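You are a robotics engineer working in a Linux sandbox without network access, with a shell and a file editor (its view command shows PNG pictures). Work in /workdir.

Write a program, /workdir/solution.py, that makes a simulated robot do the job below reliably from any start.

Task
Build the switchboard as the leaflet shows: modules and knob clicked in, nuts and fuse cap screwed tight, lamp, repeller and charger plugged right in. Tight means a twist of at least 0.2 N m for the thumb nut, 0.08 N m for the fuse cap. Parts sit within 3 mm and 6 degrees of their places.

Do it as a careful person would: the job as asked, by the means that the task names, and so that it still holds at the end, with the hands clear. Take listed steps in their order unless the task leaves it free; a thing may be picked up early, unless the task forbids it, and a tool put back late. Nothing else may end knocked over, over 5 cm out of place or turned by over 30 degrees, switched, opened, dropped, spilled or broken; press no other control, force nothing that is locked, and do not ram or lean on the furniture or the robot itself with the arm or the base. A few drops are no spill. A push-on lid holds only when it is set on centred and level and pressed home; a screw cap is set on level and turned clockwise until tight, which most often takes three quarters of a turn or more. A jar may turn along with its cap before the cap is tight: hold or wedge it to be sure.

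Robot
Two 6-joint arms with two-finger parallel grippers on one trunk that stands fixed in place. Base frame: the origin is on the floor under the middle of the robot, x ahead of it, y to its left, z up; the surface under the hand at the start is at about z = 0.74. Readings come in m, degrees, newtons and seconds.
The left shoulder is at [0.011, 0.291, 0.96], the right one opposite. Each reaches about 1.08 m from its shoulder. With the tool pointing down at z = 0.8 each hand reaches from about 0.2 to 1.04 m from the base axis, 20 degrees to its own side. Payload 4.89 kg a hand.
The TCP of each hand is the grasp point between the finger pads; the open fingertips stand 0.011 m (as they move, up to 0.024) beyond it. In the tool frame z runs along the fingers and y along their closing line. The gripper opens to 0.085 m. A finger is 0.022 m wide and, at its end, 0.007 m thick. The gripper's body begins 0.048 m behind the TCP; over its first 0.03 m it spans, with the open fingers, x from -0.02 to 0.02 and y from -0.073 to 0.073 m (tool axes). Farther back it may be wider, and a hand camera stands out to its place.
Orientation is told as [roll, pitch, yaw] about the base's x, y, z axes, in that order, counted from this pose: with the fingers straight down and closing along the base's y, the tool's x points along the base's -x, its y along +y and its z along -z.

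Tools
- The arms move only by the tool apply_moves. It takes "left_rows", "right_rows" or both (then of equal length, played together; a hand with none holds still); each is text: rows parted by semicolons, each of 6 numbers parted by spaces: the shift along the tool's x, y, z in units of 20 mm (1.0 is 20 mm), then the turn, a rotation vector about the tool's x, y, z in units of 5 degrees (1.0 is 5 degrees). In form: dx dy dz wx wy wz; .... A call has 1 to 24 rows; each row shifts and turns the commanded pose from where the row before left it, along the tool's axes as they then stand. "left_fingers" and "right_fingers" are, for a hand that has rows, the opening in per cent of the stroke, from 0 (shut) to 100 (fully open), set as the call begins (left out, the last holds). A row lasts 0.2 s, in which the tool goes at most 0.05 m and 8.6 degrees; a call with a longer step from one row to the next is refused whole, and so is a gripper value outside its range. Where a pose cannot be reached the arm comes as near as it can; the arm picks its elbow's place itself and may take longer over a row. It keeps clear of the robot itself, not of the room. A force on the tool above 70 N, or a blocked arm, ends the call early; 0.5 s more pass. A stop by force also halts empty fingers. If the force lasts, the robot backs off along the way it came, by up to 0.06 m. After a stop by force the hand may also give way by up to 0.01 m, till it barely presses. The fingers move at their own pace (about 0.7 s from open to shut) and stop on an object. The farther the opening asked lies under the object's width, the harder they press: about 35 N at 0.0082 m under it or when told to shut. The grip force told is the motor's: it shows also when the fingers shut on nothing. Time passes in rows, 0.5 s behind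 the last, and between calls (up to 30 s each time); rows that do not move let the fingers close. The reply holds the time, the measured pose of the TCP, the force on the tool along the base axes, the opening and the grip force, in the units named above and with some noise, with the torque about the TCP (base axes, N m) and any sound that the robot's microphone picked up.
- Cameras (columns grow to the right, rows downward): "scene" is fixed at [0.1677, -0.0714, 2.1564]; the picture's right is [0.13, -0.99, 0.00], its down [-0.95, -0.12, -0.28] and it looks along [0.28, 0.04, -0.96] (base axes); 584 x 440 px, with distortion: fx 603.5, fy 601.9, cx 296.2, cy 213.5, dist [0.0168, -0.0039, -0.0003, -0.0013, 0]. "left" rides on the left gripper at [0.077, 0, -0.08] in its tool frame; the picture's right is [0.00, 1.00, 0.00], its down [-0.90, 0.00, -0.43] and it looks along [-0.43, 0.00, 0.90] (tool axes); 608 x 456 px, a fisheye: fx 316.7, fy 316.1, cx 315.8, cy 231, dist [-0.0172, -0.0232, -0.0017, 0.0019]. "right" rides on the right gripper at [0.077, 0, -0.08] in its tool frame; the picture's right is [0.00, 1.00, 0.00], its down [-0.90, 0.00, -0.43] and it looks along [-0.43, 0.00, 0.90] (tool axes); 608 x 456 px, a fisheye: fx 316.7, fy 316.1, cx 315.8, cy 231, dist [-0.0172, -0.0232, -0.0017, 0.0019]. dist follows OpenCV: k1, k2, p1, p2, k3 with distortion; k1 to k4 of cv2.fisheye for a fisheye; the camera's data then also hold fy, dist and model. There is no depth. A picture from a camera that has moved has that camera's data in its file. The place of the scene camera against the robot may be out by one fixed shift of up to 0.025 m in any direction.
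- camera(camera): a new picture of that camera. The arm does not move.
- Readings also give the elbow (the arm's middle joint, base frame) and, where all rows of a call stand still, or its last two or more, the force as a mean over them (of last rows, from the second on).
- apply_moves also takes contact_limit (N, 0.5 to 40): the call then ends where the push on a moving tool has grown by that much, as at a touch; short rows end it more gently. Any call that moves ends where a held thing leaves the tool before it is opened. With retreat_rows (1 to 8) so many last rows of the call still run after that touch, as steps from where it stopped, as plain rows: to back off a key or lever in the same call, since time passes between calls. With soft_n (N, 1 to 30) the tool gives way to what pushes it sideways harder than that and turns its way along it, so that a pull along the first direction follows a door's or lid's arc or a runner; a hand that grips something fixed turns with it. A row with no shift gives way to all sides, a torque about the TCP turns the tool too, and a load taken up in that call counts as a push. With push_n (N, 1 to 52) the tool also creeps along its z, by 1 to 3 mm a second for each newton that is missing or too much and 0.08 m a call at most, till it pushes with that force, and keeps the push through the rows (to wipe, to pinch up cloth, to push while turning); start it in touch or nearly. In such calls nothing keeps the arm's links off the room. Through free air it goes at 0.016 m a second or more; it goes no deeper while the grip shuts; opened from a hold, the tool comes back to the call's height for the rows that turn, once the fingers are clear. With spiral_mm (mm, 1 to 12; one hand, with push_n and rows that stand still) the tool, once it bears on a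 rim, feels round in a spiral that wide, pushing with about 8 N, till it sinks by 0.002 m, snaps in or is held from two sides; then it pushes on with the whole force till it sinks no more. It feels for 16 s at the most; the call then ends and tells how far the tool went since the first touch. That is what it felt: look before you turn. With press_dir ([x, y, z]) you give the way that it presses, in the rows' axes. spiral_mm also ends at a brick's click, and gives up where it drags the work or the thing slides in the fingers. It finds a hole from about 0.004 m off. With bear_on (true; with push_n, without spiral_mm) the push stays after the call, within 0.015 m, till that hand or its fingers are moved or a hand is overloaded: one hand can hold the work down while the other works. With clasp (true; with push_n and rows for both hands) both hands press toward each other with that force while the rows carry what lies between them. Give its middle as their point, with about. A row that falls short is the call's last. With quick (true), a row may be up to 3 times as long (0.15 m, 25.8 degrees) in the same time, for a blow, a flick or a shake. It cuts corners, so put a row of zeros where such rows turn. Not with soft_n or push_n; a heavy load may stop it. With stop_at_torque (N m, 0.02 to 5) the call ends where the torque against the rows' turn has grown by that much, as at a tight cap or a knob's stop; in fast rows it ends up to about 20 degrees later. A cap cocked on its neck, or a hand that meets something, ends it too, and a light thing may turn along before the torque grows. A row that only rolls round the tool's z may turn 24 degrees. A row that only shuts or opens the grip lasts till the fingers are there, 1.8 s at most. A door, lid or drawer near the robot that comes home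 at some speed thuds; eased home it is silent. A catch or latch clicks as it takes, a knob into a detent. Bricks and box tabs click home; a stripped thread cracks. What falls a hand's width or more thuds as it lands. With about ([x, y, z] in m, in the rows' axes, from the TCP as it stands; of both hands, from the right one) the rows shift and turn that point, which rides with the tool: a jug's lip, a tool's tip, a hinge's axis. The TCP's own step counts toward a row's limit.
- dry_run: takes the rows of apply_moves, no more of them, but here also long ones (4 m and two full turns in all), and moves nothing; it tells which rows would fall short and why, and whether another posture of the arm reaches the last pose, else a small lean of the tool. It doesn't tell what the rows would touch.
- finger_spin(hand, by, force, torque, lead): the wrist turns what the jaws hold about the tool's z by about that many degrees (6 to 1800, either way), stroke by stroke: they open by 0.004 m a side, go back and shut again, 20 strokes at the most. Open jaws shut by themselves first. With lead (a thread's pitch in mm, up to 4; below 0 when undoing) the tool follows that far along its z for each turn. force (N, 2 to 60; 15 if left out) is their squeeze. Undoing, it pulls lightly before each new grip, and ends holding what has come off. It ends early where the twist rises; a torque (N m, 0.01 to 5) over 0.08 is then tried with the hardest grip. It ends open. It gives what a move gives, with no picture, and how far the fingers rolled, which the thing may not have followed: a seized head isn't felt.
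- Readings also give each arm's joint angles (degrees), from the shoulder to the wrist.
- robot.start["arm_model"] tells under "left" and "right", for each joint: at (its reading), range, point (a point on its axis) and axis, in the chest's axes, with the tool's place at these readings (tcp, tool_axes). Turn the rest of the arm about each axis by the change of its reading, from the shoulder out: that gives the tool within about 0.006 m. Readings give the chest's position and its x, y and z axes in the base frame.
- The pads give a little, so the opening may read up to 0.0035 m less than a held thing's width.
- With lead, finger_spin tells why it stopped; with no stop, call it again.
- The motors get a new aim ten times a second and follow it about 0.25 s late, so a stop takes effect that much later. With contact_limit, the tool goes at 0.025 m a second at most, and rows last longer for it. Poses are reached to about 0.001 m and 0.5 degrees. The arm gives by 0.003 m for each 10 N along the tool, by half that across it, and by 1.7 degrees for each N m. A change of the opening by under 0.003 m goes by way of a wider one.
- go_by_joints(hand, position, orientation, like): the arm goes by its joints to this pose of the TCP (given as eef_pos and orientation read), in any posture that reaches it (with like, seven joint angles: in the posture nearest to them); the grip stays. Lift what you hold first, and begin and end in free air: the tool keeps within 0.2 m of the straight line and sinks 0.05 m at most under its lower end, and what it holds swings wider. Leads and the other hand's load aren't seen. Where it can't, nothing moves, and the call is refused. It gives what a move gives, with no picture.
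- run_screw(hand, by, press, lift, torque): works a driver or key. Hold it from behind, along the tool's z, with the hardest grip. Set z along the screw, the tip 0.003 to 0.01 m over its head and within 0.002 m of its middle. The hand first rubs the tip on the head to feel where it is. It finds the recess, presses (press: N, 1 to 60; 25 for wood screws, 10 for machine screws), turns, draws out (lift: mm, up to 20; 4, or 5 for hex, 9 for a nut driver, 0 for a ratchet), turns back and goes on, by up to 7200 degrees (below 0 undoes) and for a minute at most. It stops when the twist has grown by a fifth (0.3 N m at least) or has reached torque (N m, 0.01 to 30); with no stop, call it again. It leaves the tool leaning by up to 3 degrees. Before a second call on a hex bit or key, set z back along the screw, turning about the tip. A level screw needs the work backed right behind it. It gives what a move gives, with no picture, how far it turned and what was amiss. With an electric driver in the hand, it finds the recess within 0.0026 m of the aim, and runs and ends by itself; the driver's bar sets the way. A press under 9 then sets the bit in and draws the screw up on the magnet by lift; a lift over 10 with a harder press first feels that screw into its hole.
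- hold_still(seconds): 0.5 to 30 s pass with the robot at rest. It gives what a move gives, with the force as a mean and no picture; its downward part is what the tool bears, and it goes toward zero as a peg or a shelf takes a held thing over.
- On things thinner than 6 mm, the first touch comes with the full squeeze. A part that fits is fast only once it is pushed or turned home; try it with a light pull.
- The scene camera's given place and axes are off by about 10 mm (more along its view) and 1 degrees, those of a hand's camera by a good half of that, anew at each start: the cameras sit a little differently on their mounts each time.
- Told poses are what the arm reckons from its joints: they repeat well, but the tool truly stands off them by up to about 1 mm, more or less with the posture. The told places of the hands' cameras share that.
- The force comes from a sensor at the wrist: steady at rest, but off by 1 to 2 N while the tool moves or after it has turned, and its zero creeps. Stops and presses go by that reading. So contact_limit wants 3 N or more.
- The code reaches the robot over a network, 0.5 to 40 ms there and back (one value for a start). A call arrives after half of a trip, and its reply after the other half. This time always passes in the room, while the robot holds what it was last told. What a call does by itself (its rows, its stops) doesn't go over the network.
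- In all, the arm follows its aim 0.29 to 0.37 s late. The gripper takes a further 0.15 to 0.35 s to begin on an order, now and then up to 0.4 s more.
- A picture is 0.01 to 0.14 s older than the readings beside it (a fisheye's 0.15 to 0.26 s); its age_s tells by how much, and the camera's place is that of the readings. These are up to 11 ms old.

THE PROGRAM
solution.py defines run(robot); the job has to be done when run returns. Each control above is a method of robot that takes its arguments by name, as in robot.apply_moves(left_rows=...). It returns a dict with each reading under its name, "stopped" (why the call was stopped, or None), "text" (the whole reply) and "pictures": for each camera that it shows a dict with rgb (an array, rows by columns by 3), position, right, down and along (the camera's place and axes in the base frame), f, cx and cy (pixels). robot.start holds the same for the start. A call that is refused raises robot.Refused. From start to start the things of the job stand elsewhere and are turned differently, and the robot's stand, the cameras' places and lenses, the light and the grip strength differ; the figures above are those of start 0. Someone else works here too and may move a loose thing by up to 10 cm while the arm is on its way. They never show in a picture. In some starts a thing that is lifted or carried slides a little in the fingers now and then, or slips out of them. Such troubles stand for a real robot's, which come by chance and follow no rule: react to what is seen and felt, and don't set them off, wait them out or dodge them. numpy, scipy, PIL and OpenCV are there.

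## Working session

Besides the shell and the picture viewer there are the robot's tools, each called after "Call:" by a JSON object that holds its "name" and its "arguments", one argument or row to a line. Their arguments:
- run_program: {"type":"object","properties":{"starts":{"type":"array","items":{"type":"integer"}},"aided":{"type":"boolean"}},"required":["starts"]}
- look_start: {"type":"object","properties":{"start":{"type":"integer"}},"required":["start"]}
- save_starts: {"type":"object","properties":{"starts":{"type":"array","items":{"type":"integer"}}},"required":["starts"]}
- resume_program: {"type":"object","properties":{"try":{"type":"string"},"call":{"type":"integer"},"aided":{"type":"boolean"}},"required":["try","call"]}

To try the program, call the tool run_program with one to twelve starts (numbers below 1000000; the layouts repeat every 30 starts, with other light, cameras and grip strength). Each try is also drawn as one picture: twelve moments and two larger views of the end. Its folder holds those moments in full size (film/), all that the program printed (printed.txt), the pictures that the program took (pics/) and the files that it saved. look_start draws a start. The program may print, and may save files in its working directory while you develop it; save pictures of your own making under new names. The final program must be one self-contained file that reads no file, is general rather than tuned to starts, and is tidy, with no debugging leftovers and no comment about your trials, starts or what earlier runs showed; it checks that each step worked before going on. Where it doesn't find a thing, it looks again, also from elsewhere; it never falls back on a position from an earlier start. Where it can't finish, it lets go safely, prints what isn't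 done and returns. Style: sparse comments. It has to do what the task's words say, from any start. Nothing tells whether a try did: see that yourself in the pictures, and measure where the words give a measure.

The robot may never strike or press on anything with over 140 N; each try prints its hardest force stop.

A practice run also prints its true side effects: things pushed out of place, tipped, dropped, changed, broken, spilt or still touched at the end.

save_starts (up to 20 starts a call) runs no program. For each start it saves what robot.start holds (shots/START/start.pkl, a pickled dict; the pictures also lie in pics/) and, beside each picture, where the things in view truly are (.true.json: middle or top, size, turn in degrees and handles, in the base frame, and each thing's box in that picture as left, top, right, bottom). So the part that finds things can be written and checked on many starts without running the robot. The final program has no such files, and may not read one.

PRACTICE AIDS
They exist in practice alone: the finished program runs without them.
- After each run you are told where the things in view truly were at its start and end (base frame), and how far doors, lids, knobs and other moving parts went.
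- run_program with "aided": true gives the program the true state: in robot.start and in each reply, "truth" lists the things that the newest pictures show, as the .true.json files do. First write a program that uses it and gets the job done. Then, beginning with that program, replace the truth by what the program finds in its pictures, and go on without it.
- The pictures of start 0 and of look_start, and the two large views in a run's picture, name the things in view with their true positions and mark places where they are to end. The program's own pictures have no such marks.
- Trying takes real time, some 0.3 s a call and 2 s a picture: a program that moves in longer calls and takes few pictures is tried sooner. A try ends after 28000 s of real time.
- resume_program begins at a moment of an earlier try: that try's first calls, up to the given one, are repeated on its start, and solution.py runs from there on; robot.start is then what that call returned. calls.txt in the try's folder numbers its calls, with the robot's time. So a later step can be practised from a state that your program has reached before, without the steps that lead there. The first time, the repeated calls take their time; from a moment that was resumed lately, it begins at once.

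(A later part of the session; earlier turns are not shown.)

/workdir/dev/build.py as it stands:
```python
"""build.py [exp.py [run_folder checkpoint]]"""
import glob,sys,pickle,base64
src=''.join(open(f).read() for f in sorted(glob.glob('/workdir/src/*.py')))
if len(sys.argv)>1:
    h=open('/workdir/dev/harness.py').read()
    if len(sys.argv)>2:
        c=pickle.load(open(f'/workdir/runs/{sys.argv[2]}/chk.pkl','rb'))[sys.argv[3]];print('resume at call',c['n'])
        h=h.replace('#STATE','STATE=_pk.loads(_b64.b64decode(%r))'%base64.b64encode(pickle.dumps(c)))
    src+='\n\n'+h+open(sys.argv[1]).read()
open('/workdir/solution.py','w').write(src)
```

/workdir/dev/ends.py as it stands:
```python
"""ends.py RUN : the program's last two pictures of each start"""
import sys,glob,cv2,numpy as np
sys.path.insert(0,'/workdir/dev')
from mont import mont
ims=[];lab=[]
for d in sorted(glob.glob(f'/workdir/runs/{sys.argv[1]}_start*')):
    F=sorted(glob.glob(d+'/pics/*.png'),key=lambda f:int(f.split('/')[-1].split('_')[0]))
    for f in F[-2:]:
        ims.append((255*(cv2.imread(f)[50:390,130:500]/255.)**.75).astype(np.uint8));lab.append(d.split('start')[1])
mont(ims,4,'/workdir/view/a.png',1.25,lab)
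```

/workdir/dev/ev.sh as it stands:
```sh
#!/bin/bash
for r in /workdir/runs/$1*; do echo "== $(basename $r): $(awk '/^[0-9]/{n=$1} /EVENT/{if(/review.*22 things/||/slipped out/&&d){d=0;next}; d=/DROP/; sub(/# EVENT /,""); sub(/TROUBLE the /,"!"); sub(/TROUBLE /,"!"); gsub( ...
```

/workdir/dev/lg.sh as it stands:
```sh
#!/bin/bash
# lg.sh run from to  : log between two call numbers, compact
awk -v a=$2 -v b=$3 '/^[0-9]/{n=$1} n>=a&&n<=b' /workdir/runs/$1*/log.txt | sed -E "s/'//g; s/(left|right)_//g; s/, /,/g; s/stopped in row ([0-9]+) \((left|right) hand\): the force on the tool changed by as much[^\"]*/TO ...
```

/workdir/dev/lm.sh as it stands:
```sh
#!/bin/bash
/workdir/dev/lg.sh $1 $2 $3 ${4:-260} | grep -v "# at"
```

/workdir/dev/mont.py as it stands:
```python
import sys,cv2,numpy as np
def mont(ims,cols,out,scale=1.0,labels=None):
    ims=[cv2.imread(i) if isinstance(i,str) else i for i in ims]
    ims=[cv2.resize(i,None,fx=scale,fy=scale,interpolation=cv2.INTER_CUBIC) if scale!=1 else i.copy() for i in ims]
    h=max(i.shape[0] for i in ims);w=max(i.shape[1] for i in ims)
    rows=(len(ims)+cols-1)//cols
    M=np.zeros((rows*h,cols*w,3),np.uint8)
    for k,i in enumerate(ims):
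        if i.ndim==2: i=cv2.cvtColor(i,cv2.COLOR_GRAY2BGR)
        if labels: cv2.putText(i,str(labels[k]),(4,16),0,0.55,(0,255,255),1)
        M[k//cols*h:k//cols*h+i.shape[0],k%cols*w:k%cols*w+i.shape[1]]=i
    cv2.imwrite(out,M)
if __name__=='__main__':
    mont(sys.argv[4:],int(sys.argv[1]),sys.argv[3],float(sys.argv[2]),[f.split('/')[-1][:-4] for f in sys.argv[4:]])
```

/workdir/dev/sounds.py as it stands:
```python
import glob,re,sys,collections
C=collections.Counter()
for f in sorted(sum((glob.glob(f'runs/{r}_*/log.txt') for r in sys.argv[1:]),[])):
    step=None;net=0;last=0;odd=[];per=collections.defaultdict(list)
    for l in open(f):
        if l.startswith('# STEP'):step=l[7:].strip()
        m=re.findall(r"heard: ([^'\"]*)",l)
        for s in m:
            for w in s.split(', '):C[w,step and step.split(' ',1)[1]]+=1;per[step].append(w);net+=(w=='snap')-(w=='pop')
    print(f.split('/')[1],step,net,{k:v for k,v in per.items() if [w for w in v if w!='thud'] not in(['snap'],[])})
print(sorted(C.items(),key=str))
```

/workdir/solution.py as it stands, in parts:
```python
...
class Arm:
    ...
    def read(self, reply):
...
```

Call:
{"name": "run_program", "arguments": {
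  "starts": [211,214,215,221,234,237,239,240]
}}

```text
start 211: the program ran to its end; ended at 1650 s after 650 calls; force stops 0; side effects: none; picture: runs/046_start211/film.png
truly, at the start (base frame, m): surface box middle [0.589, -0.057, 0.777], turned 94.0 degrees; module grid middle [0.484, 0.279, 0.755], turned 14.0 degrees; cover plate middle [0.725, 0.235, 0.772], turned -90.0 degrees; cartridge fuse middle [0.49, -0.497, 0.76], turned -89.0 degrees; socket module middle [0.695, -0.237, 0.764], turned 107.0 degrees; switch module middle [0.531, -0.209, 0.751], turned -88.0 degrees; switch module middle [0.605, -0.277, 0.766], turned -130.0 degrees; socket module middle [0.688, -0.345, 0.764], turned -90.0 degrees; fuse module middle [0.603, -0.343, 0.77], turned -90.0 degrees; pilot module middle [0.603, -0.387, 0.765], turned -90.0 degrees; dimmer module middle [0.603, -0.431, 0.771], turned -90.0 degrees; switch module middle [0.556, -0.537, 0.758], turned -76.0 degrees; socket module middle [0.688, -0.42, 0.764], turned -90.0 degrees; thumb nut middle [0.494, -0.276, 0.755], turned 85.0 degrees; thumb nut middle [0.381, -0.268, 0.747], turned 25.0 degrees; fuse cap middle [0.519, -0.384, 0.76], turned 89.0 degrees
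truly, at the end (base frame, m): surface box middle [0.589, -0.057, 0.777], turned 94.0 degrees; module grid middle [0.589, -0.057, 0.792], turned 94.0 degrees; cover plate middle [0.589, -0.058, 0.81], turned -86.0 degrees; cartridge fuse middle [0.626, -0.115, 0.823], turned -29.0 degrees; socket module middle [0.559, -0.107, 0.794], turned 94.0 degrees; switch module middle [0.621, -0.043, 0.795], turned -86.0 degrees; switch module middle [0.555, -0.047, 0.795], turned -86.0 degrees; socket module middle [0.552, -0.012, 0.794], turned -86.0 degrees; fuse module middle [0.626, -0.115, 0.8], turned 94.0 degrees; pilot module middle [0.624, -0.091, 0.794], turned 94.0 degrees; dimmer module middle [0.623, -0.067, 0.8], turned 94.0 degrees; switch module middle [0.556, -0.071, 0.795], turned 94.0 degrees; socket module middle [0.618, -0.007, 0.794], turned -86.0 degrees; thumb nut middle [0.582, 0.033, 0.812], turned 102.0 degrees; thumb nut middle [0.595, -0.147, 0.812], turned -30.0 degrees; fuse cap middle [0.626, -0.115, 0.827], turned 56.0 degrees
All parts are fitted.
calls 650 pics 169 real 2221 cpu 92 7 events MB 406

start 214: the program ran to its end; ended at 1709 s after 656 calls; force stops 0; side effects: none; picture: runs/046_start214/film.png
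truly, at the start (base frame, m): surface box middle [0.604, 0.047, 0.777], turned -25.0 degrees; module grid middle [0.464, 0.428, 0.752], turned -95.0 degrees; cover plate middle [0.713, 0.348, 0.772], turned -95.0 degrees; cartridge fuse middle [0.495, -0.457, 0.752], turned -77.0 degrees; socket module middle [0.688, -0.17, 0.764], turned -90.0 degrees; switch module middle [0.603, -0.155, 0.766], turned -90.0 degrees; switch module middle [0.603, -0.199, 0.766], turned -90.0 degrees; socket module middle [0.688, -0.245, 0.764], turned -90.0 degrees; fuse module middle [0.603, -0.243, 0.77], turned -90.0 degrees; pilot module middle [0.603, -0.287, 0.765], turned -90.0 degrees; dimmer module middle [0.603, -0.331, 0.771], turned -90.0 degrees; switch module middle [0.638, -0.438, 0.751], turned 142.0 degrees; socket module middle [0.67, -0.316, 0.764], turned 180.0 degrees; thumb nut middle [0.502, -0.187, 0.755], turned -135.0 degrees; thumb nut middle [0.415, -0.158, 0.747], turned 168.0 degrees; fuse cap middle [0.523, -0.315, 0.76], turned -90.0 degrees
truly, at the end (base frame, m): surface box middle [0.602, 0.046, 0.777], turned -24.0 degrees; module grid middle [0.601, 0.046, 0.792], turned -25.0 degrees; cover plate middle [0.601, 0.047, 0.81], turned 156.0 degrees; cartridge fuse middle [0.533, 0.041, 0.823], turned 11.0 degrees; socket module middle [0.571, 0.096, 0.794], turned -24.0 degrees; switch module middle [0.604, 0.082, 0.795], turned 155.0 degrees; switch module middle [0.626, 0.072, 0.795], turned 155.0 degrees; socket module middle [0.659, 0.056, 0.794], turned -24.0 degrees; fuse module middle [0.533, 0.042, 0.8], turned 157.0 degrees; pilot module middle [0.555, 0.031, 0.794], turned 155.0 degrees; dimmer module middle [0.577, 0.022, 0.8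], turned -24.0 degrees; switch module middle [0.599, 0.012, 0.795], turned 156.0 degrees; socket module middle [0.631, -0.004, 0.794], turned 155.0 degrees; thumb nut middle [0.52, 0.083, 0.812], turned -68.0 degrees; thumb nut middle [0.684, 0.009, 0.812], turned 96.0 degrees; fuse cap middle [0.533, 0.041, 0.827], turned -59.0 degrees
All parts are fitted.
calls 656 pics 171 real 2369 cpu 90 9 events MB 405

start 215: the program ran to its end; ended at 1707 s after 662 calls; force stops 0; side effects: none; picture: runs/046_start215/film.png
truly, at the start (base frame, m): surface box middle [0.619, -0.017, 0.777], turned -100.0 degrees; module grid middle [0.481, 0.261, 0.752], turned -89.0 degrees; cover plate middle [0.737, 0.304, 0.772], turned -90.0 degrees; cartridge fuse middle [0.548, -0.489, 0.752], turned -170.0 degrees; socket module middle [0.746, -0.216, 0.764], turned -118.0 degrees; switch module middle [0.653, -0.205, 0.766], turned -90.0 degrees; switch module middle [0.653, -0.249, 0.766], turned -90.0 degrees; socket module middle [0.738, -0.295, 0.764], turned -90.0 degrees; fuse module middle [0.653, -0.293, 0.77], turned -90.0 degrees; pilot module middle [0.653, -0.337, 0.765], turned -90.0 degrees; dimmer module middle [0.653, -0.381, 0.771], turned -90.0 degrees; switch module middle [0.64, -0.475, 0.758], turned -113.0 degrees; socket module middle [0.738, -0.37, 0.764], turned -90.0 degrees; thumb nut middle [0.599, -0.197, 0.755], turned 121.0 degrees; thumb nut middle [0.526, -0.264, 0.751], turned -119.0 degrees; fuse cap middle [0.503, -0.389, 0.752], turned -96.0 degrees
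truly, at the end (base frame, m): surface box middle [0.619, -0.017, 0.777], turned -99.0 degrees; module grid middle [0.618, -0.017, 0.792], turned -99.0 degrees; cover plate middle [0.619, -0.018, 0.81], turned 80.0 degrees; socket module middle [0.659, 0.025, 0.794], turned -100.0 degrees; switch module middle [0.653, -0.011, 0.795], turned -99.0 degrees; switch module middle [0.584, -0.024, 0.795], turned -99.0 degrees; socket module middle [0.643, -0.07, 0.794], turned -100.0 degrees; fuse module middle [0.596, 0.047, 0.8], turned 82.0 degrees; pilot module middle [0.592, 0.024, 0.794], turned 81.0 degrees; dimmer module middle [0.588, 0.0, 0.8], turned 81.0 degrees; switch module middle [0.649, -0.035, 0.795], turned -99.0 degrees; socket module middle [0.578, -0.059, 0.794], turned -99.0 degrees; thumb nut middle [0.634, 0.071, 0.812], turned 156.0 degrees; thumb nut middle [0.604, -0.106, 0.812], turned 154.0 degrees; fuse cap middle [0.596, 0.047, 0.827], turned -88.0 degrees; dimmer knob middle [0.588, 0.0, 0.821], turned -113.0 degrees
All parts are fitted.
calls 662 pics 175 real 2365 cpu 90 10 events MB 404

start 221: the program ran to its end; ended at 1657 s after 617 calls; force stops 0; side effects: none; picture: runs/046_start221/film.png
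truly, at the start (base frame, m): surface box middle [0.752, 0.0, 0.777], turned 12.0 degrees; module grid middle [0.48, 0.292, 0.752], turned -41.0 degrees; cover plate middle [0.774, 0.318, 0.772], turned -102.0 degrees; cartridge fuse middle [0.654, -0.449, 0.752], turned -26.0 degrees; socket module middle [0.788, -0.17, 0.764], turned -90.0 degrees; switch module middle [0.703, -0.155, 0.766], turned -90.0 degrees; switch module middle [0.703, -0.199, 0.766], turned -90.0 degrees; socket module middle [0.788, -0.245, 0.764], turned -90.0 degrees; fuse module middle [0.703, -0.243, 0.77], turned -90.0 degrees; pilot module middle [0.703, -0.287, 0.765], turned -90.0 degrees; dimmer module middle [0.703, -0.331, 0.771], turned -90.0 degrees; switch module middle [0.703, -0.375, 0.766], turned -90.0 degrees; socket module middle [0.788, -0.32, 0.764], turned -90.0 degrees; thumb nut middle [0.489, -0.166, 0.747], turned -138.0 degrees; thumb nut middle [0.63, -0.249, 0.755], turned -127.0 degrees; fuse cap middle [0.647, -0.313, 0.76], turned -22.0 degrees
truly, at the end (base frame, m): surface box middle [0.752, 0.0, 0.777], turned 12.0 degrees; module grid middle [0.751, 0.0, 0.792], turned 12.0 degrees; cover plate middle [0.751, 0.0, 0.81], turned -168.0 degrees; socket module middle [0.697, 0.022, 0.794], turned 12.0 degrees; switch module middle [0.77, -0.03, 0.795], turned -168.0 degrees; switch module middle [0.732, 0.029, 0.795], turned -168.0 degrees; socket module middle [0.791, 0.042, 0.794], turned 13.0 degrees; fuse module middle [0.699, -0.045, 0.8], turned -168.0 degrees; pilot module middle [0.723, -0.04, 0.794], turned 12.0 degrees; dimmer module middle [0.746, -0.035, 0.8], turned 13.0 degrees; switch module middle [0.756, 0.034, 0.796], turned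 12.0 degrees; socket module middle [0.805, -0.022, 0.794], turned 12.0 degrees; thumb nut middle [0.84, 0.019, 0.812], turned 164.0 degrees; thumb nut middle [0.664, -0.019, 0.812], turned -151.0 degrees; fuse cap middle [0.699, -0.045, 0.828], turned -21.0 degrees; dimmer knob middle [0.746, -0.035, 0.821], turned 87.0 degrees
All parts are fitted.
calls 617 pics 160 real 2312 cpu 90 3 events MB 407

start 234: the program ran to its end; ended at 1703 s after 641 calls; force stops 0; side effects: none; picture: runs/046_start234/film.png
truly, at the start (base frame, m): surface box middle [0.643, 0.049, 0.777], turned -94.0 degrees; module grid middle [0.439, 0.259, 0.75], turned 99.0 degrees; cover plate middle [0.689, 0.388, 0.772], turned -83.0 degrees; cartridge fuse middle [0.42, -0.312, 0.752], turned -135.0 degrees; socket module middle [0.673, -0.117, 0.762], turned 176.0 degrees; switch module middle [0.603, -0.155, 0.766], turned -90.0 degrees; switch module middle [0.603, -0.199, 0.766], turned -90.0 degrees; socket module middle [0.688, -0.245, 0.764], turned -90.0 degrees; fuse module middle [0.603, -0.243, 0.77], turned -90.0 degrees; pilot module middle [0.603, -0.287, 0.765], turned -90.0 degrees; dimmer module middle [0.603, -0.331, 0.771], turned -90.0 degrees; switch module middle [0.577, -0.443, 0.758], turned -62.0 degrees; socket module middle [0.688, -0.32, 0.764], turned -90.0 degrees; thumb nut middle [0.549, -0.121, 0.749], turned -80.0 degrees; thumb nut middle [0.436, -0.137, 0.747], turned -39.0 degrees; fuse cap middle [0.526, -0.296, 0.76], turned -166.0 degrees
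truly, at the end (base frame, m): surface box middle [0.643, 0.049, 0.777], turned -94.0 degrees; module grid middle [0.643, 0.048, 0.792], turned -94.0 degrees; cover plate middle [0.644, 0.049, 0.81], turned 86.0 degrees; socket module middle [0.679, 0.094, 0.794], turned 86.0 degrees; switch module middle [0.676, 0.034, 0.795], turned -94.0 degrees; switch module middle [0.677, 0.058, 0.795], turned -94.0 degrees; socket module middle [0.673, -0.002, 0.794], turned -93.0 degrees; fuse module middle [0.614, 0.11, 0.8], turned -93.0 degrees; pilot module middle [0.613, 0.086, 0.794], turned -94.0 degrees; dimmer module middle [0.612, 0.062, 0.8], turned 86.0 degrees; switch module middle [0.61, 0.038, 0.795], turned -94.0 degrees; socket module middle [0.607, 0.002, 0.794], turned -93.0 degrees; thumb nut middle [0.637, -0.041, 0.812], turned -162.0 degrees; thumb nut middle [0.649, 0.138, 0.812], turned -106.0 degrees; fuse cap middle [0.615, 0.11, 0.827], turned -165.0 degrees; dimmer knob middle [0.612, 0.062, 0.821], turned -169.0 degrees
All parts are fitted.
calls 641 pics 164 real 2328 cpu 90 3 events MB 410

start 237: the program ran to its end; ended at 1582 s after 587 calls; force stops 0; side effects: none; picture: runs/046_start237/film.png
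truly, at the start (base frame, m): surface box middle [0.408, 0.01, 0.777], turned 90.0 degrees; module grid middle [0.513, 0.332, 0.759], turned -45.0 degrees; cover plate middle [0.816, 0.353, 0.758], turned 18.0 degrees; cartridge fuse middle [0.503, -0.359, 0.76], turned -28.0 degrees; socket module middle [0.688, -0.17, 0.764], turned -90.0 degrees; switch module middle [0.568, -0.117, 0.763], turned 42.0 degrees; switch module middle [0.603, -0.199, 0.766], turned -90.0 degrees; socket module middle [0.688, -0.245, 0.764], turned -90.0 degrees; fuse module middle [0.603, -0.243, 0.77], turned -90.0 degrees; pilot module middle [0.603, -0.287, 0.765], turned -90.0 degrees; dimmer module middle [0.603, -0.331, 0.771], turned -90.0 degrees; switch module middle [0.615, -0.423, 0.758], turned 6.0 degrees; socket module middle [0.688, -0.32, 0.764], turned -90.0 degrees; thumb nut middle [0.534, -0.204, 0.755], turned -67.0 degrees; thumb nut middle [0.332, -0.155, 0.747], turned 54.0 degrees; fuse cap middle [0.495, -0.324, 0.76], turned -98.0 degrees
truly, at the end (base frame, m): surface box middle [0.408, 0.009, 0.777], turned 90.0 degrees; module grid middle [0.408, 0.008, 0.792], turned 89.0 degrees; cover plate middle [0.408, 0.009, 0.81], turned -91.0 degrees; socket module middle [0.374, -0.039, 0.794], turned -91.0 degrees; switch module middle [0.375, -0.003, 0.795], turned 89.0 degrees; switch module middle [0.441, 0.02, 0.795], turned -89.0 degrees; socket module middle [0.376, 0.057, 0.794], turned -91.0 degrees; fuse module middle [0.44, -0.052, 0.8], turned -89.0 degrees; pilot module middle [0.441, -0.028, 0.795], turned -91.0 degrees; dimmer module middle [0.441, -0.004, 0.8], turned 90.0 degrees; switch module middle [0.376, 0.021, 0.796], turned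 89.0 degrees; socket module middle [0.442, 0.056, 0.794], turned -91.0 degrees; thumb nut middle [0.407, -0.081, 0.812], turned -91.0 degrees; thumb nut middle [0.409, 0.099, 0.812], turned -3.0 degrees; fuse cap middle [0.44, -0.052, 0.827], turned -6.0 degrees; dimmer knob middle [0.441, -0.004, 0.821], turned -30.0 degrees
All parts are fitted.
calls 587 pics 154 real 2155 cpu 75 1 events MB 407

start 239: the program ran to its end; ended at 1659 s after 637 calls; force stops 0; side effects: none; picture: runs/046_start239/film.png
truly, at the start (base frame, m): surface box middle [0.659, -0.017, 0.777], turned 0.0 degrees; module grid middle [0.541, 0.263, 0.756], turned -177.0 degrees; cover plate middle [0.734, 0.369, 0.772], turned -71.0 degrees; cartridge fuse middle [0.597, -0.459, 0.752], turned 27.0 degrees; socket module middle [0.738, -0.22, 0.764], turned -90.0 degrees; switch module middle [0.637, -0.141, 0.751], turned -83.0 degrees; switch module middle [0.653, -0.249, 0.766], turned -90.0 degrees; socket module middle [0.738, -0.295, 0.764], turned -90.0 degrees; fuse module middle [0.653, -0.293, 0.77], turned -90.0 degrees; pilot module middle [0.653, -0.337, 0.765], turned -90.0 degrees; dimmer module middle [0.653, -0.381, 0.771], turned -90.0 degrees; switch module middle [0.64, -0.524, 0.758], turned 25.0 degrees; socket module middle [0.738, -0.37, 0.764], turned -90.0 degrees; thumb nut middle [0.489, -0.202, 0.747], turned 100.0 degrees; thumb nut middle [0.599, -0.262, 0.755], turned 162.0 degrees; fuse cap middle [0.599, -0.346, 0.76], turned 18.0 degrees
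truly, at the end (base frame, m): surface box middle [0.659, -0.017, 0.777], turned 0.0 degrees; module grid middle [0.658, -0.018, 0.792], turned 0.0 degrees; cover plate middle [0.659, -0.017, 0.81], turned 0.0 degrees; socket module middle [0.61, 0.015, 0.794], turned 1.0 degrees; switch module middle [0.646, 0.015, 0.795], turned -180.0 degrees; switch module middle [0.67, 0.016, 0.795], turned -179.0 degrees; socket module middle [0.706, 0.015, 0.794], turned 0.0 degrees; fuse module middle [0.599, -0.051, 0.8], turned 2.0 degrees; pilot module middle [0.622, -0.051, 0.794], turned 0.0 degrees; dimmer module middle [0.646, -0.051, 0.8], turned 1.0 degrees; switch module middle [0.67, -0.05, 0.796], turned -180.0 degrees; socket module middle [0.706, -0.051, 0.794], turned 1.0 degrees; thumb nut middle [0.569, -0.018, 0.812], turned 46.0 degrees; thumb nut middle [0.749, -0.017, 0.812], turned 165.0 degrees; fuse cap middle [0.599, -0.051, 0.827], turned 79.0 degrees; dimmer knob middle [0.646, -0.051, 0.821], turned 0.0 degrees
All parts are fitted.
calls 637 pics 163 real 2215 cpu 92 4 events MB 404

start 240: the program ran to its end; ended at 1593 s after 611 calls; force stops 0; side effects: none; picture: runs/046_start240/film.png
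truly, at the start (base frame, m): surface box middle [0.463, 0.035, 0.777], turned 125.0 degrees; module grid middle [0.498, 0.312, 0.756], turned 24.0 degrees; cover plate middle [0.703, 0.383, 0.772], turned -80.0 degrees; cartridge fuse middle [0.573, -0.447, 0.752], turned -96.0 degrees; socket module middle [0.688, -0.17, 0.764], turned -90.0 degrees; switch module middle [0.603, -0.155, 0.766], turned -90.0 degrees; switch module middle [0.603, -0.199, 0.766], turned -90.0 degrees; socket module middle [0.688, -0.245, 0.764], turned -90.0 degrees; fuse module middle [0.603, -0.243, 0.77], turned -90.0 degrees; pilot module middle [0.603, -0.287, 0.765], turned -90.0 degrees; dimmer module middle [0.603, -0.331, 0.771], turned -90.0 degrees; switch module middle [0.637, -0.455, 0.758], turned -14.0 degrees; socket module middle [0.688, -0.32, 0.764], turned -90.0 degrees; thumb nut middle [0.523, -0.165, 0.755], turned -90.0 degrees; thumb nut middle [0.457, -0.199, 0.747], turned -158.0 degrees; fuse cap middle [0.511, -0.342, 0.76], turned 31.0 degrees
truly, at the end (base frame, m): surface box middle [0.461, 0.034, 0.777], turned 125.0 degrees; module grid middle [0.46, 0.034, 0.792], turned 125.0 degrees; cover plate middle [0.461, 0.034, 0.81], turned -55.0 degrees; cartridge fuse middle [0.522, 0.004, 0.822], turned -8.0 degrees; socket module middle [0.461, -0.024, 0.794], turned -55.0 degrees; switch module middle [0.481, 0.063, 0.795], turned -55.0 degrees; switch module middle [0.44, 0.005, 0.795], turned 126.0 degrees; socket module middle [0.406, 0.054, 0.794], turned -55.0 degrees; fuse module middle [0.522, 0.004, 0.799], turned 126.0 degrees; pilot module middle [0.508, 0.024, 0.794], turned -55.0 degrees; dimmer module middle [0.494, 0.043, 0.8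], turned -55.0 degrees; switch module middle [0.427, 0.025, 0.796], turned 125.0 degrees; socket module middle [0.459, 0.092, 0.794], turned -54.0 degrees; thumb nut middle [0.513, -0.04, 0.812], turned -172.0 degrees; thumb nut middle [0.409, 0.107, 0.812], turned 144.0 degrees; fuse cap middle [0.522, 0.004, 0.827], turned 61.0 degrees
All parts are fitted.
calls 611 pics 159 real 2274 cpu 95 3 events MB 404
```

```bash
cd /workdir; dev/ev.sh 046 700; python dev/ends.py 046; python dev/sounds.py 046; grep "hardest press\|leant" runs/046*/log.txt
```

```text
== 046_start211: 49:!grid slipped out; 56:box None; 227:detour switch; 243:detour switch; 554:detour charger; 
== 046_start214: 199:detour switch; 217:detour switch; 350:!cover slipped out; 357:box None; 555:detour charger; 594:prod charger -> 11; 594:does not sit charger; 
== 046_start215: 77:!white socket slipped out; 84:box None; 345:!cover slipped out; 352:box None; 430:detour nut; 570:detour charger; 
== 046_start221: 496:detour charger; 523:!charger has slid too far in the fingers; 552:does not sit charger; 
== 046_start234: 448:detour knob; 470:detour knob; 573:detour repeller; 
== 046_start237: 172:detour switch; 
== 046_start239: 146:detour switch; 162:detour switch; 229:detour switch; 542:detour charger; 
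== 046_start240: 172:detour switch; 530:does not sit charger; 542:detour repeller; 
046_start211 18 lamp 13 {}
046_start214 18 lamp 13 {'16 charger': ['pop', 'snap', 'snap']}
046_start215 18 lamp 13 {}
046_start221 18 lamp 13 {}
046_start234 18 lamp 13 {}
046_start237 18 lamp 13 {}
046_start239 18 lamp 13 {}
046_start240 18 lamp 13 {}
[(('pop', 'charger'), 1), (('snap', 'black socket'), 8), (('snap', 'charger'), 9), (('snap', 'dimmer'), 8), (('snap', 'fuse module'), 8), (('snap', 'knob'), 8), (('snap', 'lamp'), 8), (('snap', 'pilot light'), 8), (('snap', 'red socket'), 8), (('snap', 'repeller'), 8), (('snap', 'switch'), 24), (('snap', 'white socket'), 8)]
```

View /workdir/view/a.png

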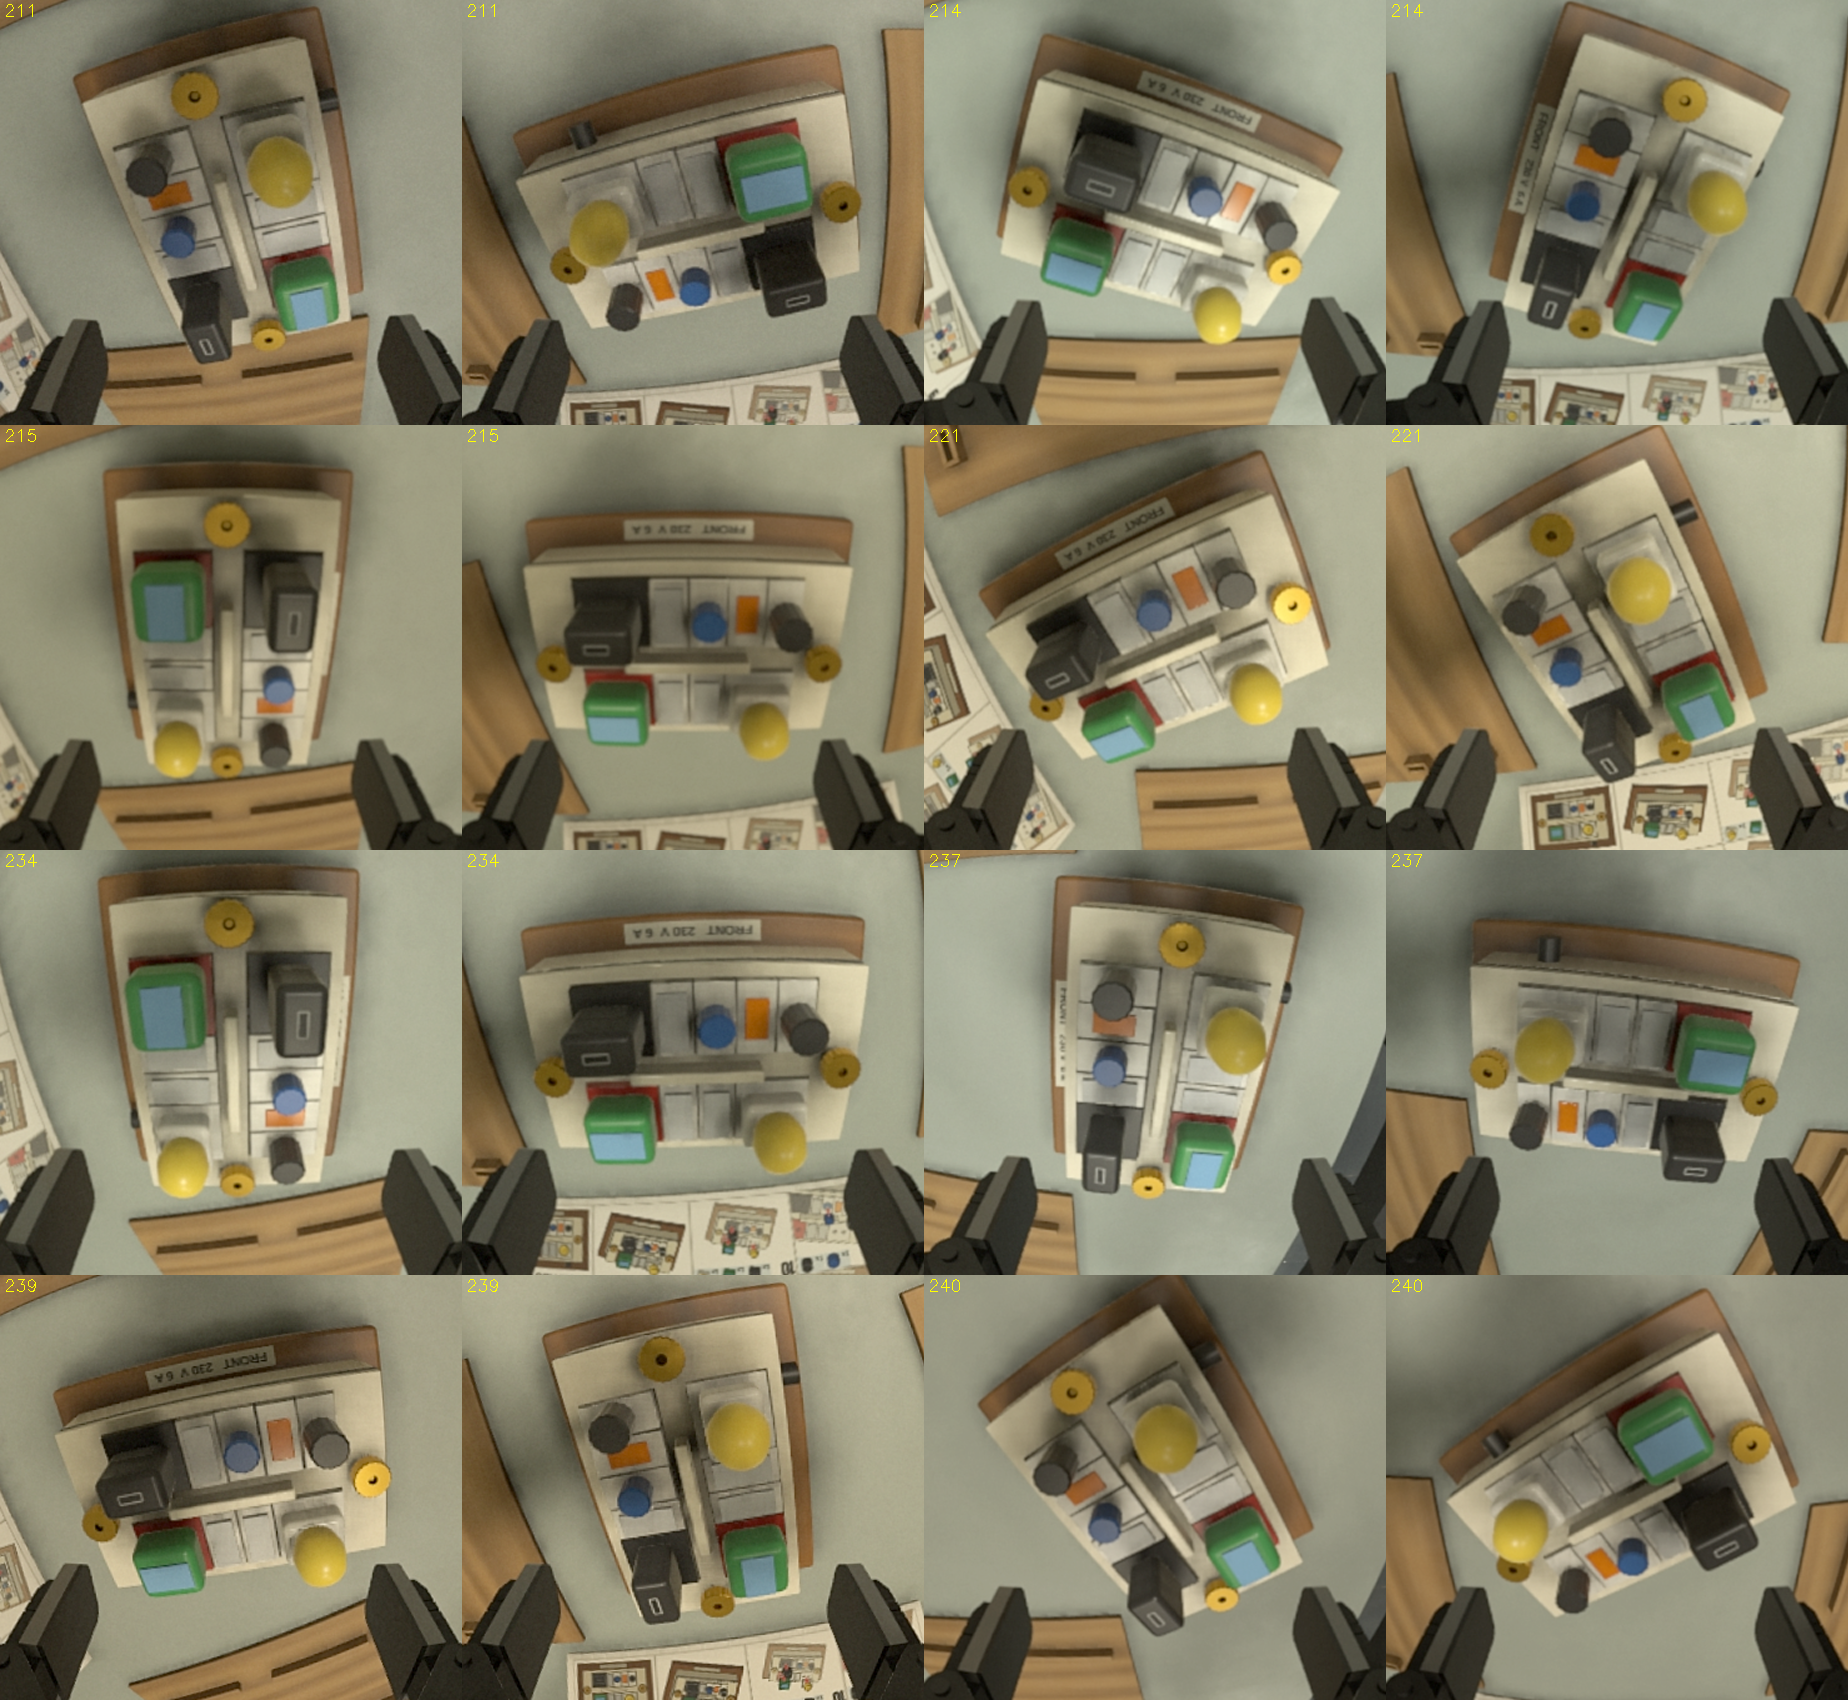

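```bash
cd /workdir; diff -rq src bak/src045; python dev/build.py && wc -l solution.py && awk 'length>120' solution.py | wc -l && grep -n "open(\|pickle\|truth\|imwrite\|np.load\|time.sleep" solution.py; grep -n "#" solution.py | cut -c1-170; python -c "import ast;ast.parse(open('/workdir/solution.py').read())"; head -20 solution.py; cp solution.py bak/solution047.py; ls runs | tail -3
```

```text
1988 solution.py
0
23:# ---------------------------------------------------------------- poses
99:# ---------------------------------------------------------------- shapes
236:# ---------------------------------------------------------------- the things of the job (mm)
238:BENCH_Z, BENCH_SIZE = 0.74, np.array([0.822, 1.22])  # m
435:# The leaflet's steps: the part, its seat on the box, how far above that it first touches, and what it sits on.
462:# ---------------------------------------------------------------- pictures
464:# Each colour from shade to glare, against the bench: log R/G, log B/G, log brightness, spreads of the first two.
734:# ---------------------------------------------------------------- finding things
1011:            if fuse.tilt > 45:  # a long edge fits as well further along
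1057:# ---------------------------------------------------------------- arms
1231:# ---------------------------------------------------------------- room to move
1489:# ---------------------------------------------------------------- looking round
1689:# ---------------------------------------------------------------- the job
1691:# The squeeze (N), the twist to ask for and the least that will do (N m).
1693:TOUCH, FEEL, HOME = 4, 8, 24  # N
1694:# Heights over the seat (mm): from which a part slides in by itself, and under which it can't be on the rim.
"""Builds the switchboard of the leaflet with two arms and their hand cameras."""
import collections
import contextlib
import copy
import functools
import itertools
import re

import cv2
import numpy as np
from scipy import ndimage
from scipy.spatial import ConvexHull
from scipy.spatial.transform import Rotation

MM = 1e-3
EX, EY, EZ = np.eye(3)


class Trouble(Exception):
    """A step did not work out."""
046_start237
046_start239
046_start240
```

```bash
cd /workdir && dev/lm.sh 046_start221 512 558 200
```

```text
512 pic 134
# refine study charger [133,134] 0.3 1.2 0.1 2.4 -0.7 0.6 s0.71 l0.87
# study charger 643.6 -286.0 758.5 90.0 -0.0 -90.8
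# plan (cost 2.29 lean 40 w38 slack 6/3,0.0 13.7 38.3 -180.0 -40.0 -90.0,805.0 -22.8 809.2 0.1 0.0 12.1)
513 t1449 r {fingers: 58.62,rows: 15} p[ 604.9 -285.1 807. ] o[-0.2,-49.9,-0.6] F[0.6,0.9,0.0] M[-0.02,0.05,-0.11] w50.4 g0.0 
514 pic 135
# refine grip charger [135] -0.2 1.1 -1.2 0.2 0.4 0.0 s0.82 l0.72
# refine grip charger [133,134,135,135] -0.2 0.4 -0.6 0.3 0.5 -0.1 s0.75 l0.81
515 t1450 r {soft_n: 30,rows: 1} p[ 605. -285.1 807.1] o[-0.2,-49.9,-0.6] F[0.2,0.0,0.0] M[0.0,0.01,0.0] w50.4 g0.0 
516 t1451 r {soft_n: 30,rows: 3} p[ 605.9 -284.6 800.2] o[0.2,-50.3,-0.4] F[0.4,0.4,-0.1] M[-0.04,0.01,-0.05] w50.4 g0.1 
517 t1452 r {soft_n: 30,rows: 2} p[ 605.6 -286.1 800.5] o[-0.2,-49.9,-0.1] F[0.3,0.2,-0.1] M[0.0,0.0,-0.02] w50.4 g0.1 
518 t1454 r {contact_limit: 6,rows: 2} p[ 606.5 -285.6 772.9] o[0.5,-49.7,-1.2] F[-0.4,0.0,0.2] M[0.01,-0.02,0.01] w50.4 g0.0 
519 t1456 r {fingers: 0.0,rows: 3} p[ 606.5 -285.6 773. ] o[0.5,-49.6,-1.2] F[-0.7,-0.1,0.3] M[0.01,-0.03,0.02] w38.2 g36.4 
520 t1458 r {rows: 4} p[ 605.8 -286.4 802.6] o[0.5,-49.6,-1.2] F[-0.4,-0.1,-0.7] M[0.0,-0.05,0.0] w38.2 g36.4 
521 t1464 r {rows: 24} p[795.8 -11.8 912.5] o[-0.5,40.4,101.9] F[-1.7,0.0,3.2] M[0.2,-0.11,0.29] w38.2 g36.7 
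522 t1465 r {rows: 4} p[801.1 -7.7 876.8] o[-0.5,40.4,101.9] F[-1.9,-0.5,2.9] M[0.24,-0.11,0.31] w38.2 g36.8 
523 pic 136
# fit check_hold [136] -1.5 0.1 -0.0 0.0 0.0 -0.0 s0.69
# fit check_hold [136] 0.0 0.6 4.2 -0.3 0.0 0.0 s0.66
# fit check_hold [136] -6.2 0.0 -11.0 0.0 -14.4 -0.0 s0.63
# fit sight_box [136] 0.8 0.0 1.0 -0.0 -0.0 0.1 s0.73
# fit take_aim [136] -0.0 -0.3 0.0 0.0 -0.0 0.0 s0.66
# EVENT TROUBLE the charger has slid too far in the fingers
524 t1467 r {rows: 4} p[797.8 -10.4 906.2] o[-0.5,40.4,101.9] F[-1.6,0.0,2.6] M[0.15,-0.09,0.27] w38.2 g36.8 
525 t1472 r {rows: 24} p[ 605.2 -286.3 815. ] o[-0.3,-49.4,0.3] F[-0.2,0.2,-0.1] M[-0.02,0.03,0.01] w38.2 g36.9 
526 t1476 r {contact_limit: 3.5,rows: 16} p[ 605.5 -286.4 773.1] o[-0.2,-49.5,0.3] F[0.3,-0.1,0.8] M[0.04,-0.08,-0.01] w38.2 g36.4 ["TOUCH16"]
527 t1478 r {fingers: 51.82,rows: 3} p[ 605.5 -286.4 773.1] o[-0.2,-49.5,0.3] F[-0.5,0.1,-0.1] M[-0.02,-0.07,-0.03] w43.6 g0.0 
528 t1479 r {soft_n: 30,rows: 1} p[ 605.5 -286.4 773.1] o[-0.2,-49.5,0.3] F[0.1,0.0,0.2] M[-0.01,0.03,-0.01] w43.6 g0.0 
529 t1481 r {rows: 7} p[ 605.3 -286.6 827.7] o[-0.2,-49.5,0.3] F[0.0,0.3,-0.2] M[-0.02,-0.03,-0.05] w43.6 g0.0 
# STEP 16 charger
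530 t1485 r {fingers: 100.0,rows: 17} p[ 623.9 -296.6 851.7] o[0.1,-4.5,58.2] F[-0.4,0.8,2.7] M[-0.23,-0.04,0.06] w85.3 g0.1 
531 pic 137
532 t1489 r {fingers: 100.0,rows: 16} p[ 621. -280. 851.2] o[0.1,-4.8,-31.9] F[-1.1,-2.1,-0.8] M[0.29,-0.15,0.01] w85.3 g0.0 
533 pic 138
# refine study charger [137,138] 0.0 -1.2 1.3 2.4 -0.1 -0.3 s0.74 l0.84
# study charger 642.9 -286.3 758.3 90.0 0.0 -89.9
# plan (cost 2.34 lean 40 w38 slack 6/3,0.0 13.7 38.3 -180.0 -40.0 -90.0,805.7 -22.6 810.2 -0.1 0.0 -167.8)
534 t1494 r {fingers: 58.62,rows: 15} p[ 604. -285.9 806.6] o[0.1,-49.7,-0.1] F[-0.2,-0.2,0.2] M[0.03,0.02,0.03] w50.0 g0.0 
535 pic 139
# refine grip charger [139] -0.1 1.4 -1.3 0.2 -0.1 -0.1 s0.80 l0.74
# refine grip charger [137,138,139,139] -0.2 0.7 -0.7 0.4 0.2 -0.1 s0.75 l0.81
536 t1495 r {soft_n: 30,rows: 1} p[ 604. -285.9 806.6] o[0.1,-49.7,-0.1] F[-0.3,0.1,-0.2] M[-0.01,-0.04,-0.01] w50.0 g0.1 
537 t1496 r {soft_n: 30,rows: 3} p[ 605.3 -286.7 800.4] o[0.4,-50.1,0.1] F[0.0,0.3,-0.2] M[-0.03,-0.02,-0.03] w50.0 g0.2 
538 t1498 r {contact_limit: 6,rows: 2} p[ 605.5 -286.4 772.8] o[-0.6,-49.9,0.4] F[0.0,-0.2,-0.2] M[0.01,-0.02,0.01] w50.0 g0.0 
539 t1500 r {fingers: 0.0,rows: 3} p[ 605.3 -285.9 773.2] o[-0.6,-50.0,0.5] F[0.1,-0.1,-0.1] M[0.01,0.0,0.0] w38.2 g36.8 
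540 t1501 r {rows: 4} p[ 604.7 -286. 802.7] o[-0.5,-50.0,0.5] F[-0.2,-0.5,-0.9] M[0.04,-0.06,0.04] w38.2 g37.2 
541 t1506 r {rows: 24} p[809.2 -36.5 877.1] o[0.0,40.2,-77.8] F[-1.5,-3.2,-1.8] M[0.45,-0.13,-0.24] w38.2 g36.8 
542 t1508 r {rows: 2} p[809.1 -36.5 877.1] o[0.0,40.2,-77.7] F[-1.6,-3.2,-1.9] M[0.47,-0.14,-0.25] w38.2 g36.8 
543 pic 140
# fit check_hold [140] -2.0 -0.1 0.1 0.0 0.0 -0.0 s0.61
# fit check_hold [140] 0.0 0.6 4.3 -0.3 0.0 -0.1 s0.66
# fit check_hold [140] -2.6 -0.0 -13.8 -0.0 -8.9 0.1 s0.31
# fit sight_box [140] -0.6 0.6 -0.3 -0.0 -0.0 0.0 s0.73
# fit take_aim [140] -0.3 0.6 0.0 -0.0 -0.0 0.0 s0.95
544 t1509 r {soft_n: 30,rows: 1} p[809.1 -36.5 877. ] o[0.0,40.2,-77.7] F[0.1,-0.1,-0.3] M[-0.01,0.0,0.01] w38.2 g36.7 
545 t1510 r {soft_n: 30,rows: 4} p[808.2 -35.8 866.5] o[0.2,39.7,-77.6] F[-0.3,0.2,-0.1] M[-0.05,-0.05,-0.04] w38.2 g36.4 
546 t1512 r {contact_limit: 4,rows: 9} p[807.9 -35.4 862.8] o[0.0,39.7,-77.7] F[-0.5,0.6,-0.9] M[0.06,0.09,0.03] w38.2 g37.6 ["TOUCH4"]
547 t1515 r {push_n: 8,spiral_mm: 4,rows: 5} p[807.6 -36.3 852. ] o[0.5,40.8,-77.0] F[-0.1,0.7,0.0] M[0.1,0.0,0.01] w38.2 g37.0 [went: [-0.0002,-0.0007,-0.0062],stopped in row 5 (right hand): it sank 
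# insert True 0.7 -0.5 8.4 -1.0 0.3 0.4
548 t1516 r {push_n: 24,rows: 5} p[808.2 -36.3 847. ] o[0.2,41.3,-77.2] F[-4.7,0.7,22.6] M[0.03,0.43,0.03] w38.2 g36.8 [heard: snap]
549 t1519 r {fingers: 51.82,rows: 3} p[808.2 -36.4 847.3] o[0.1,41.3,-77.2] F[-0.1,0.1,0.0] M[-0.03,0.0,-0.02] w43.6 g0.0 
550 t1520 r {soft_n: 30,rows: 1} p[808.2 -36.3 847.4] o[0.3,40.8,-77.1] F[0.0,-0.4,-0.5] M[0.09,0.01,0.0] w43.6 g0.0 
551 t1522 r {rows: 7} p[808. -36.4 901.8] o[0.3,40.8,-77.1] F[0.0,-0.3,-0.5] M[0.08,0.03,0.0] w43.6 g0.1 
552 pic 141
# fit sight_box [141] -0.2 -0.2 0.7 -0.0 -0.0 -0.0 s0.72
# refine sits charger [141] 0.2 -0.0 -4.3 -0.2 -0.9 -0.0 s0.62 l0.85
# EVENT does not sit charger
553 t1528 r {fingers: 100.0,rows: 24} p[796.5 -47.8 940.6] o[-0.2,-4.6,73.3] F[1.8,3.8,4.0] M[-0.67,0.25,0.14] w85.3 g0.2 
554 t1529 r {fingers: 100.0,rows: 3} p[796.5 -48.1 940.5] o[-0.2,-4.6,73.2] F[1.8,3.7,4.3] M[-0.66,0.26,0.13] w85.3 g0.1 
555 pic 142
556 t1533 r {fingers: 100.0,rows: 16} p[779.6 -14.7 940.3] o[0.3,-4.5,-16.9] F[1.2,0.7,1.1] M[-0.12,0.18,0.04] w85.3 g0.0 
557 pic 143
# fit sight_box [142,143] -0.2 -0.5 -1.3 -0.0 0.0 -0.0 s0.70
# refine sits charger [142,143] -0.1 0.1 -0.5 0.4 0.2 0.1 s0.65 l0.84
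# STEP 17 repeller
CHK s17 557
558 t1538 r {fingers: 100.0,rows: 16} p[738.7 -50.3 937.7] o[0.0,-4.0,76.3] F[1.9,3.3,4.7] M[-0.61,0.26,0.16] w85.3 g0.1 
```

```bash
cd /workdir && cmp solution.py bak/solution047.py && echo same && ls runs | tail -2
```

```text
same
046_start239
046_start240
```

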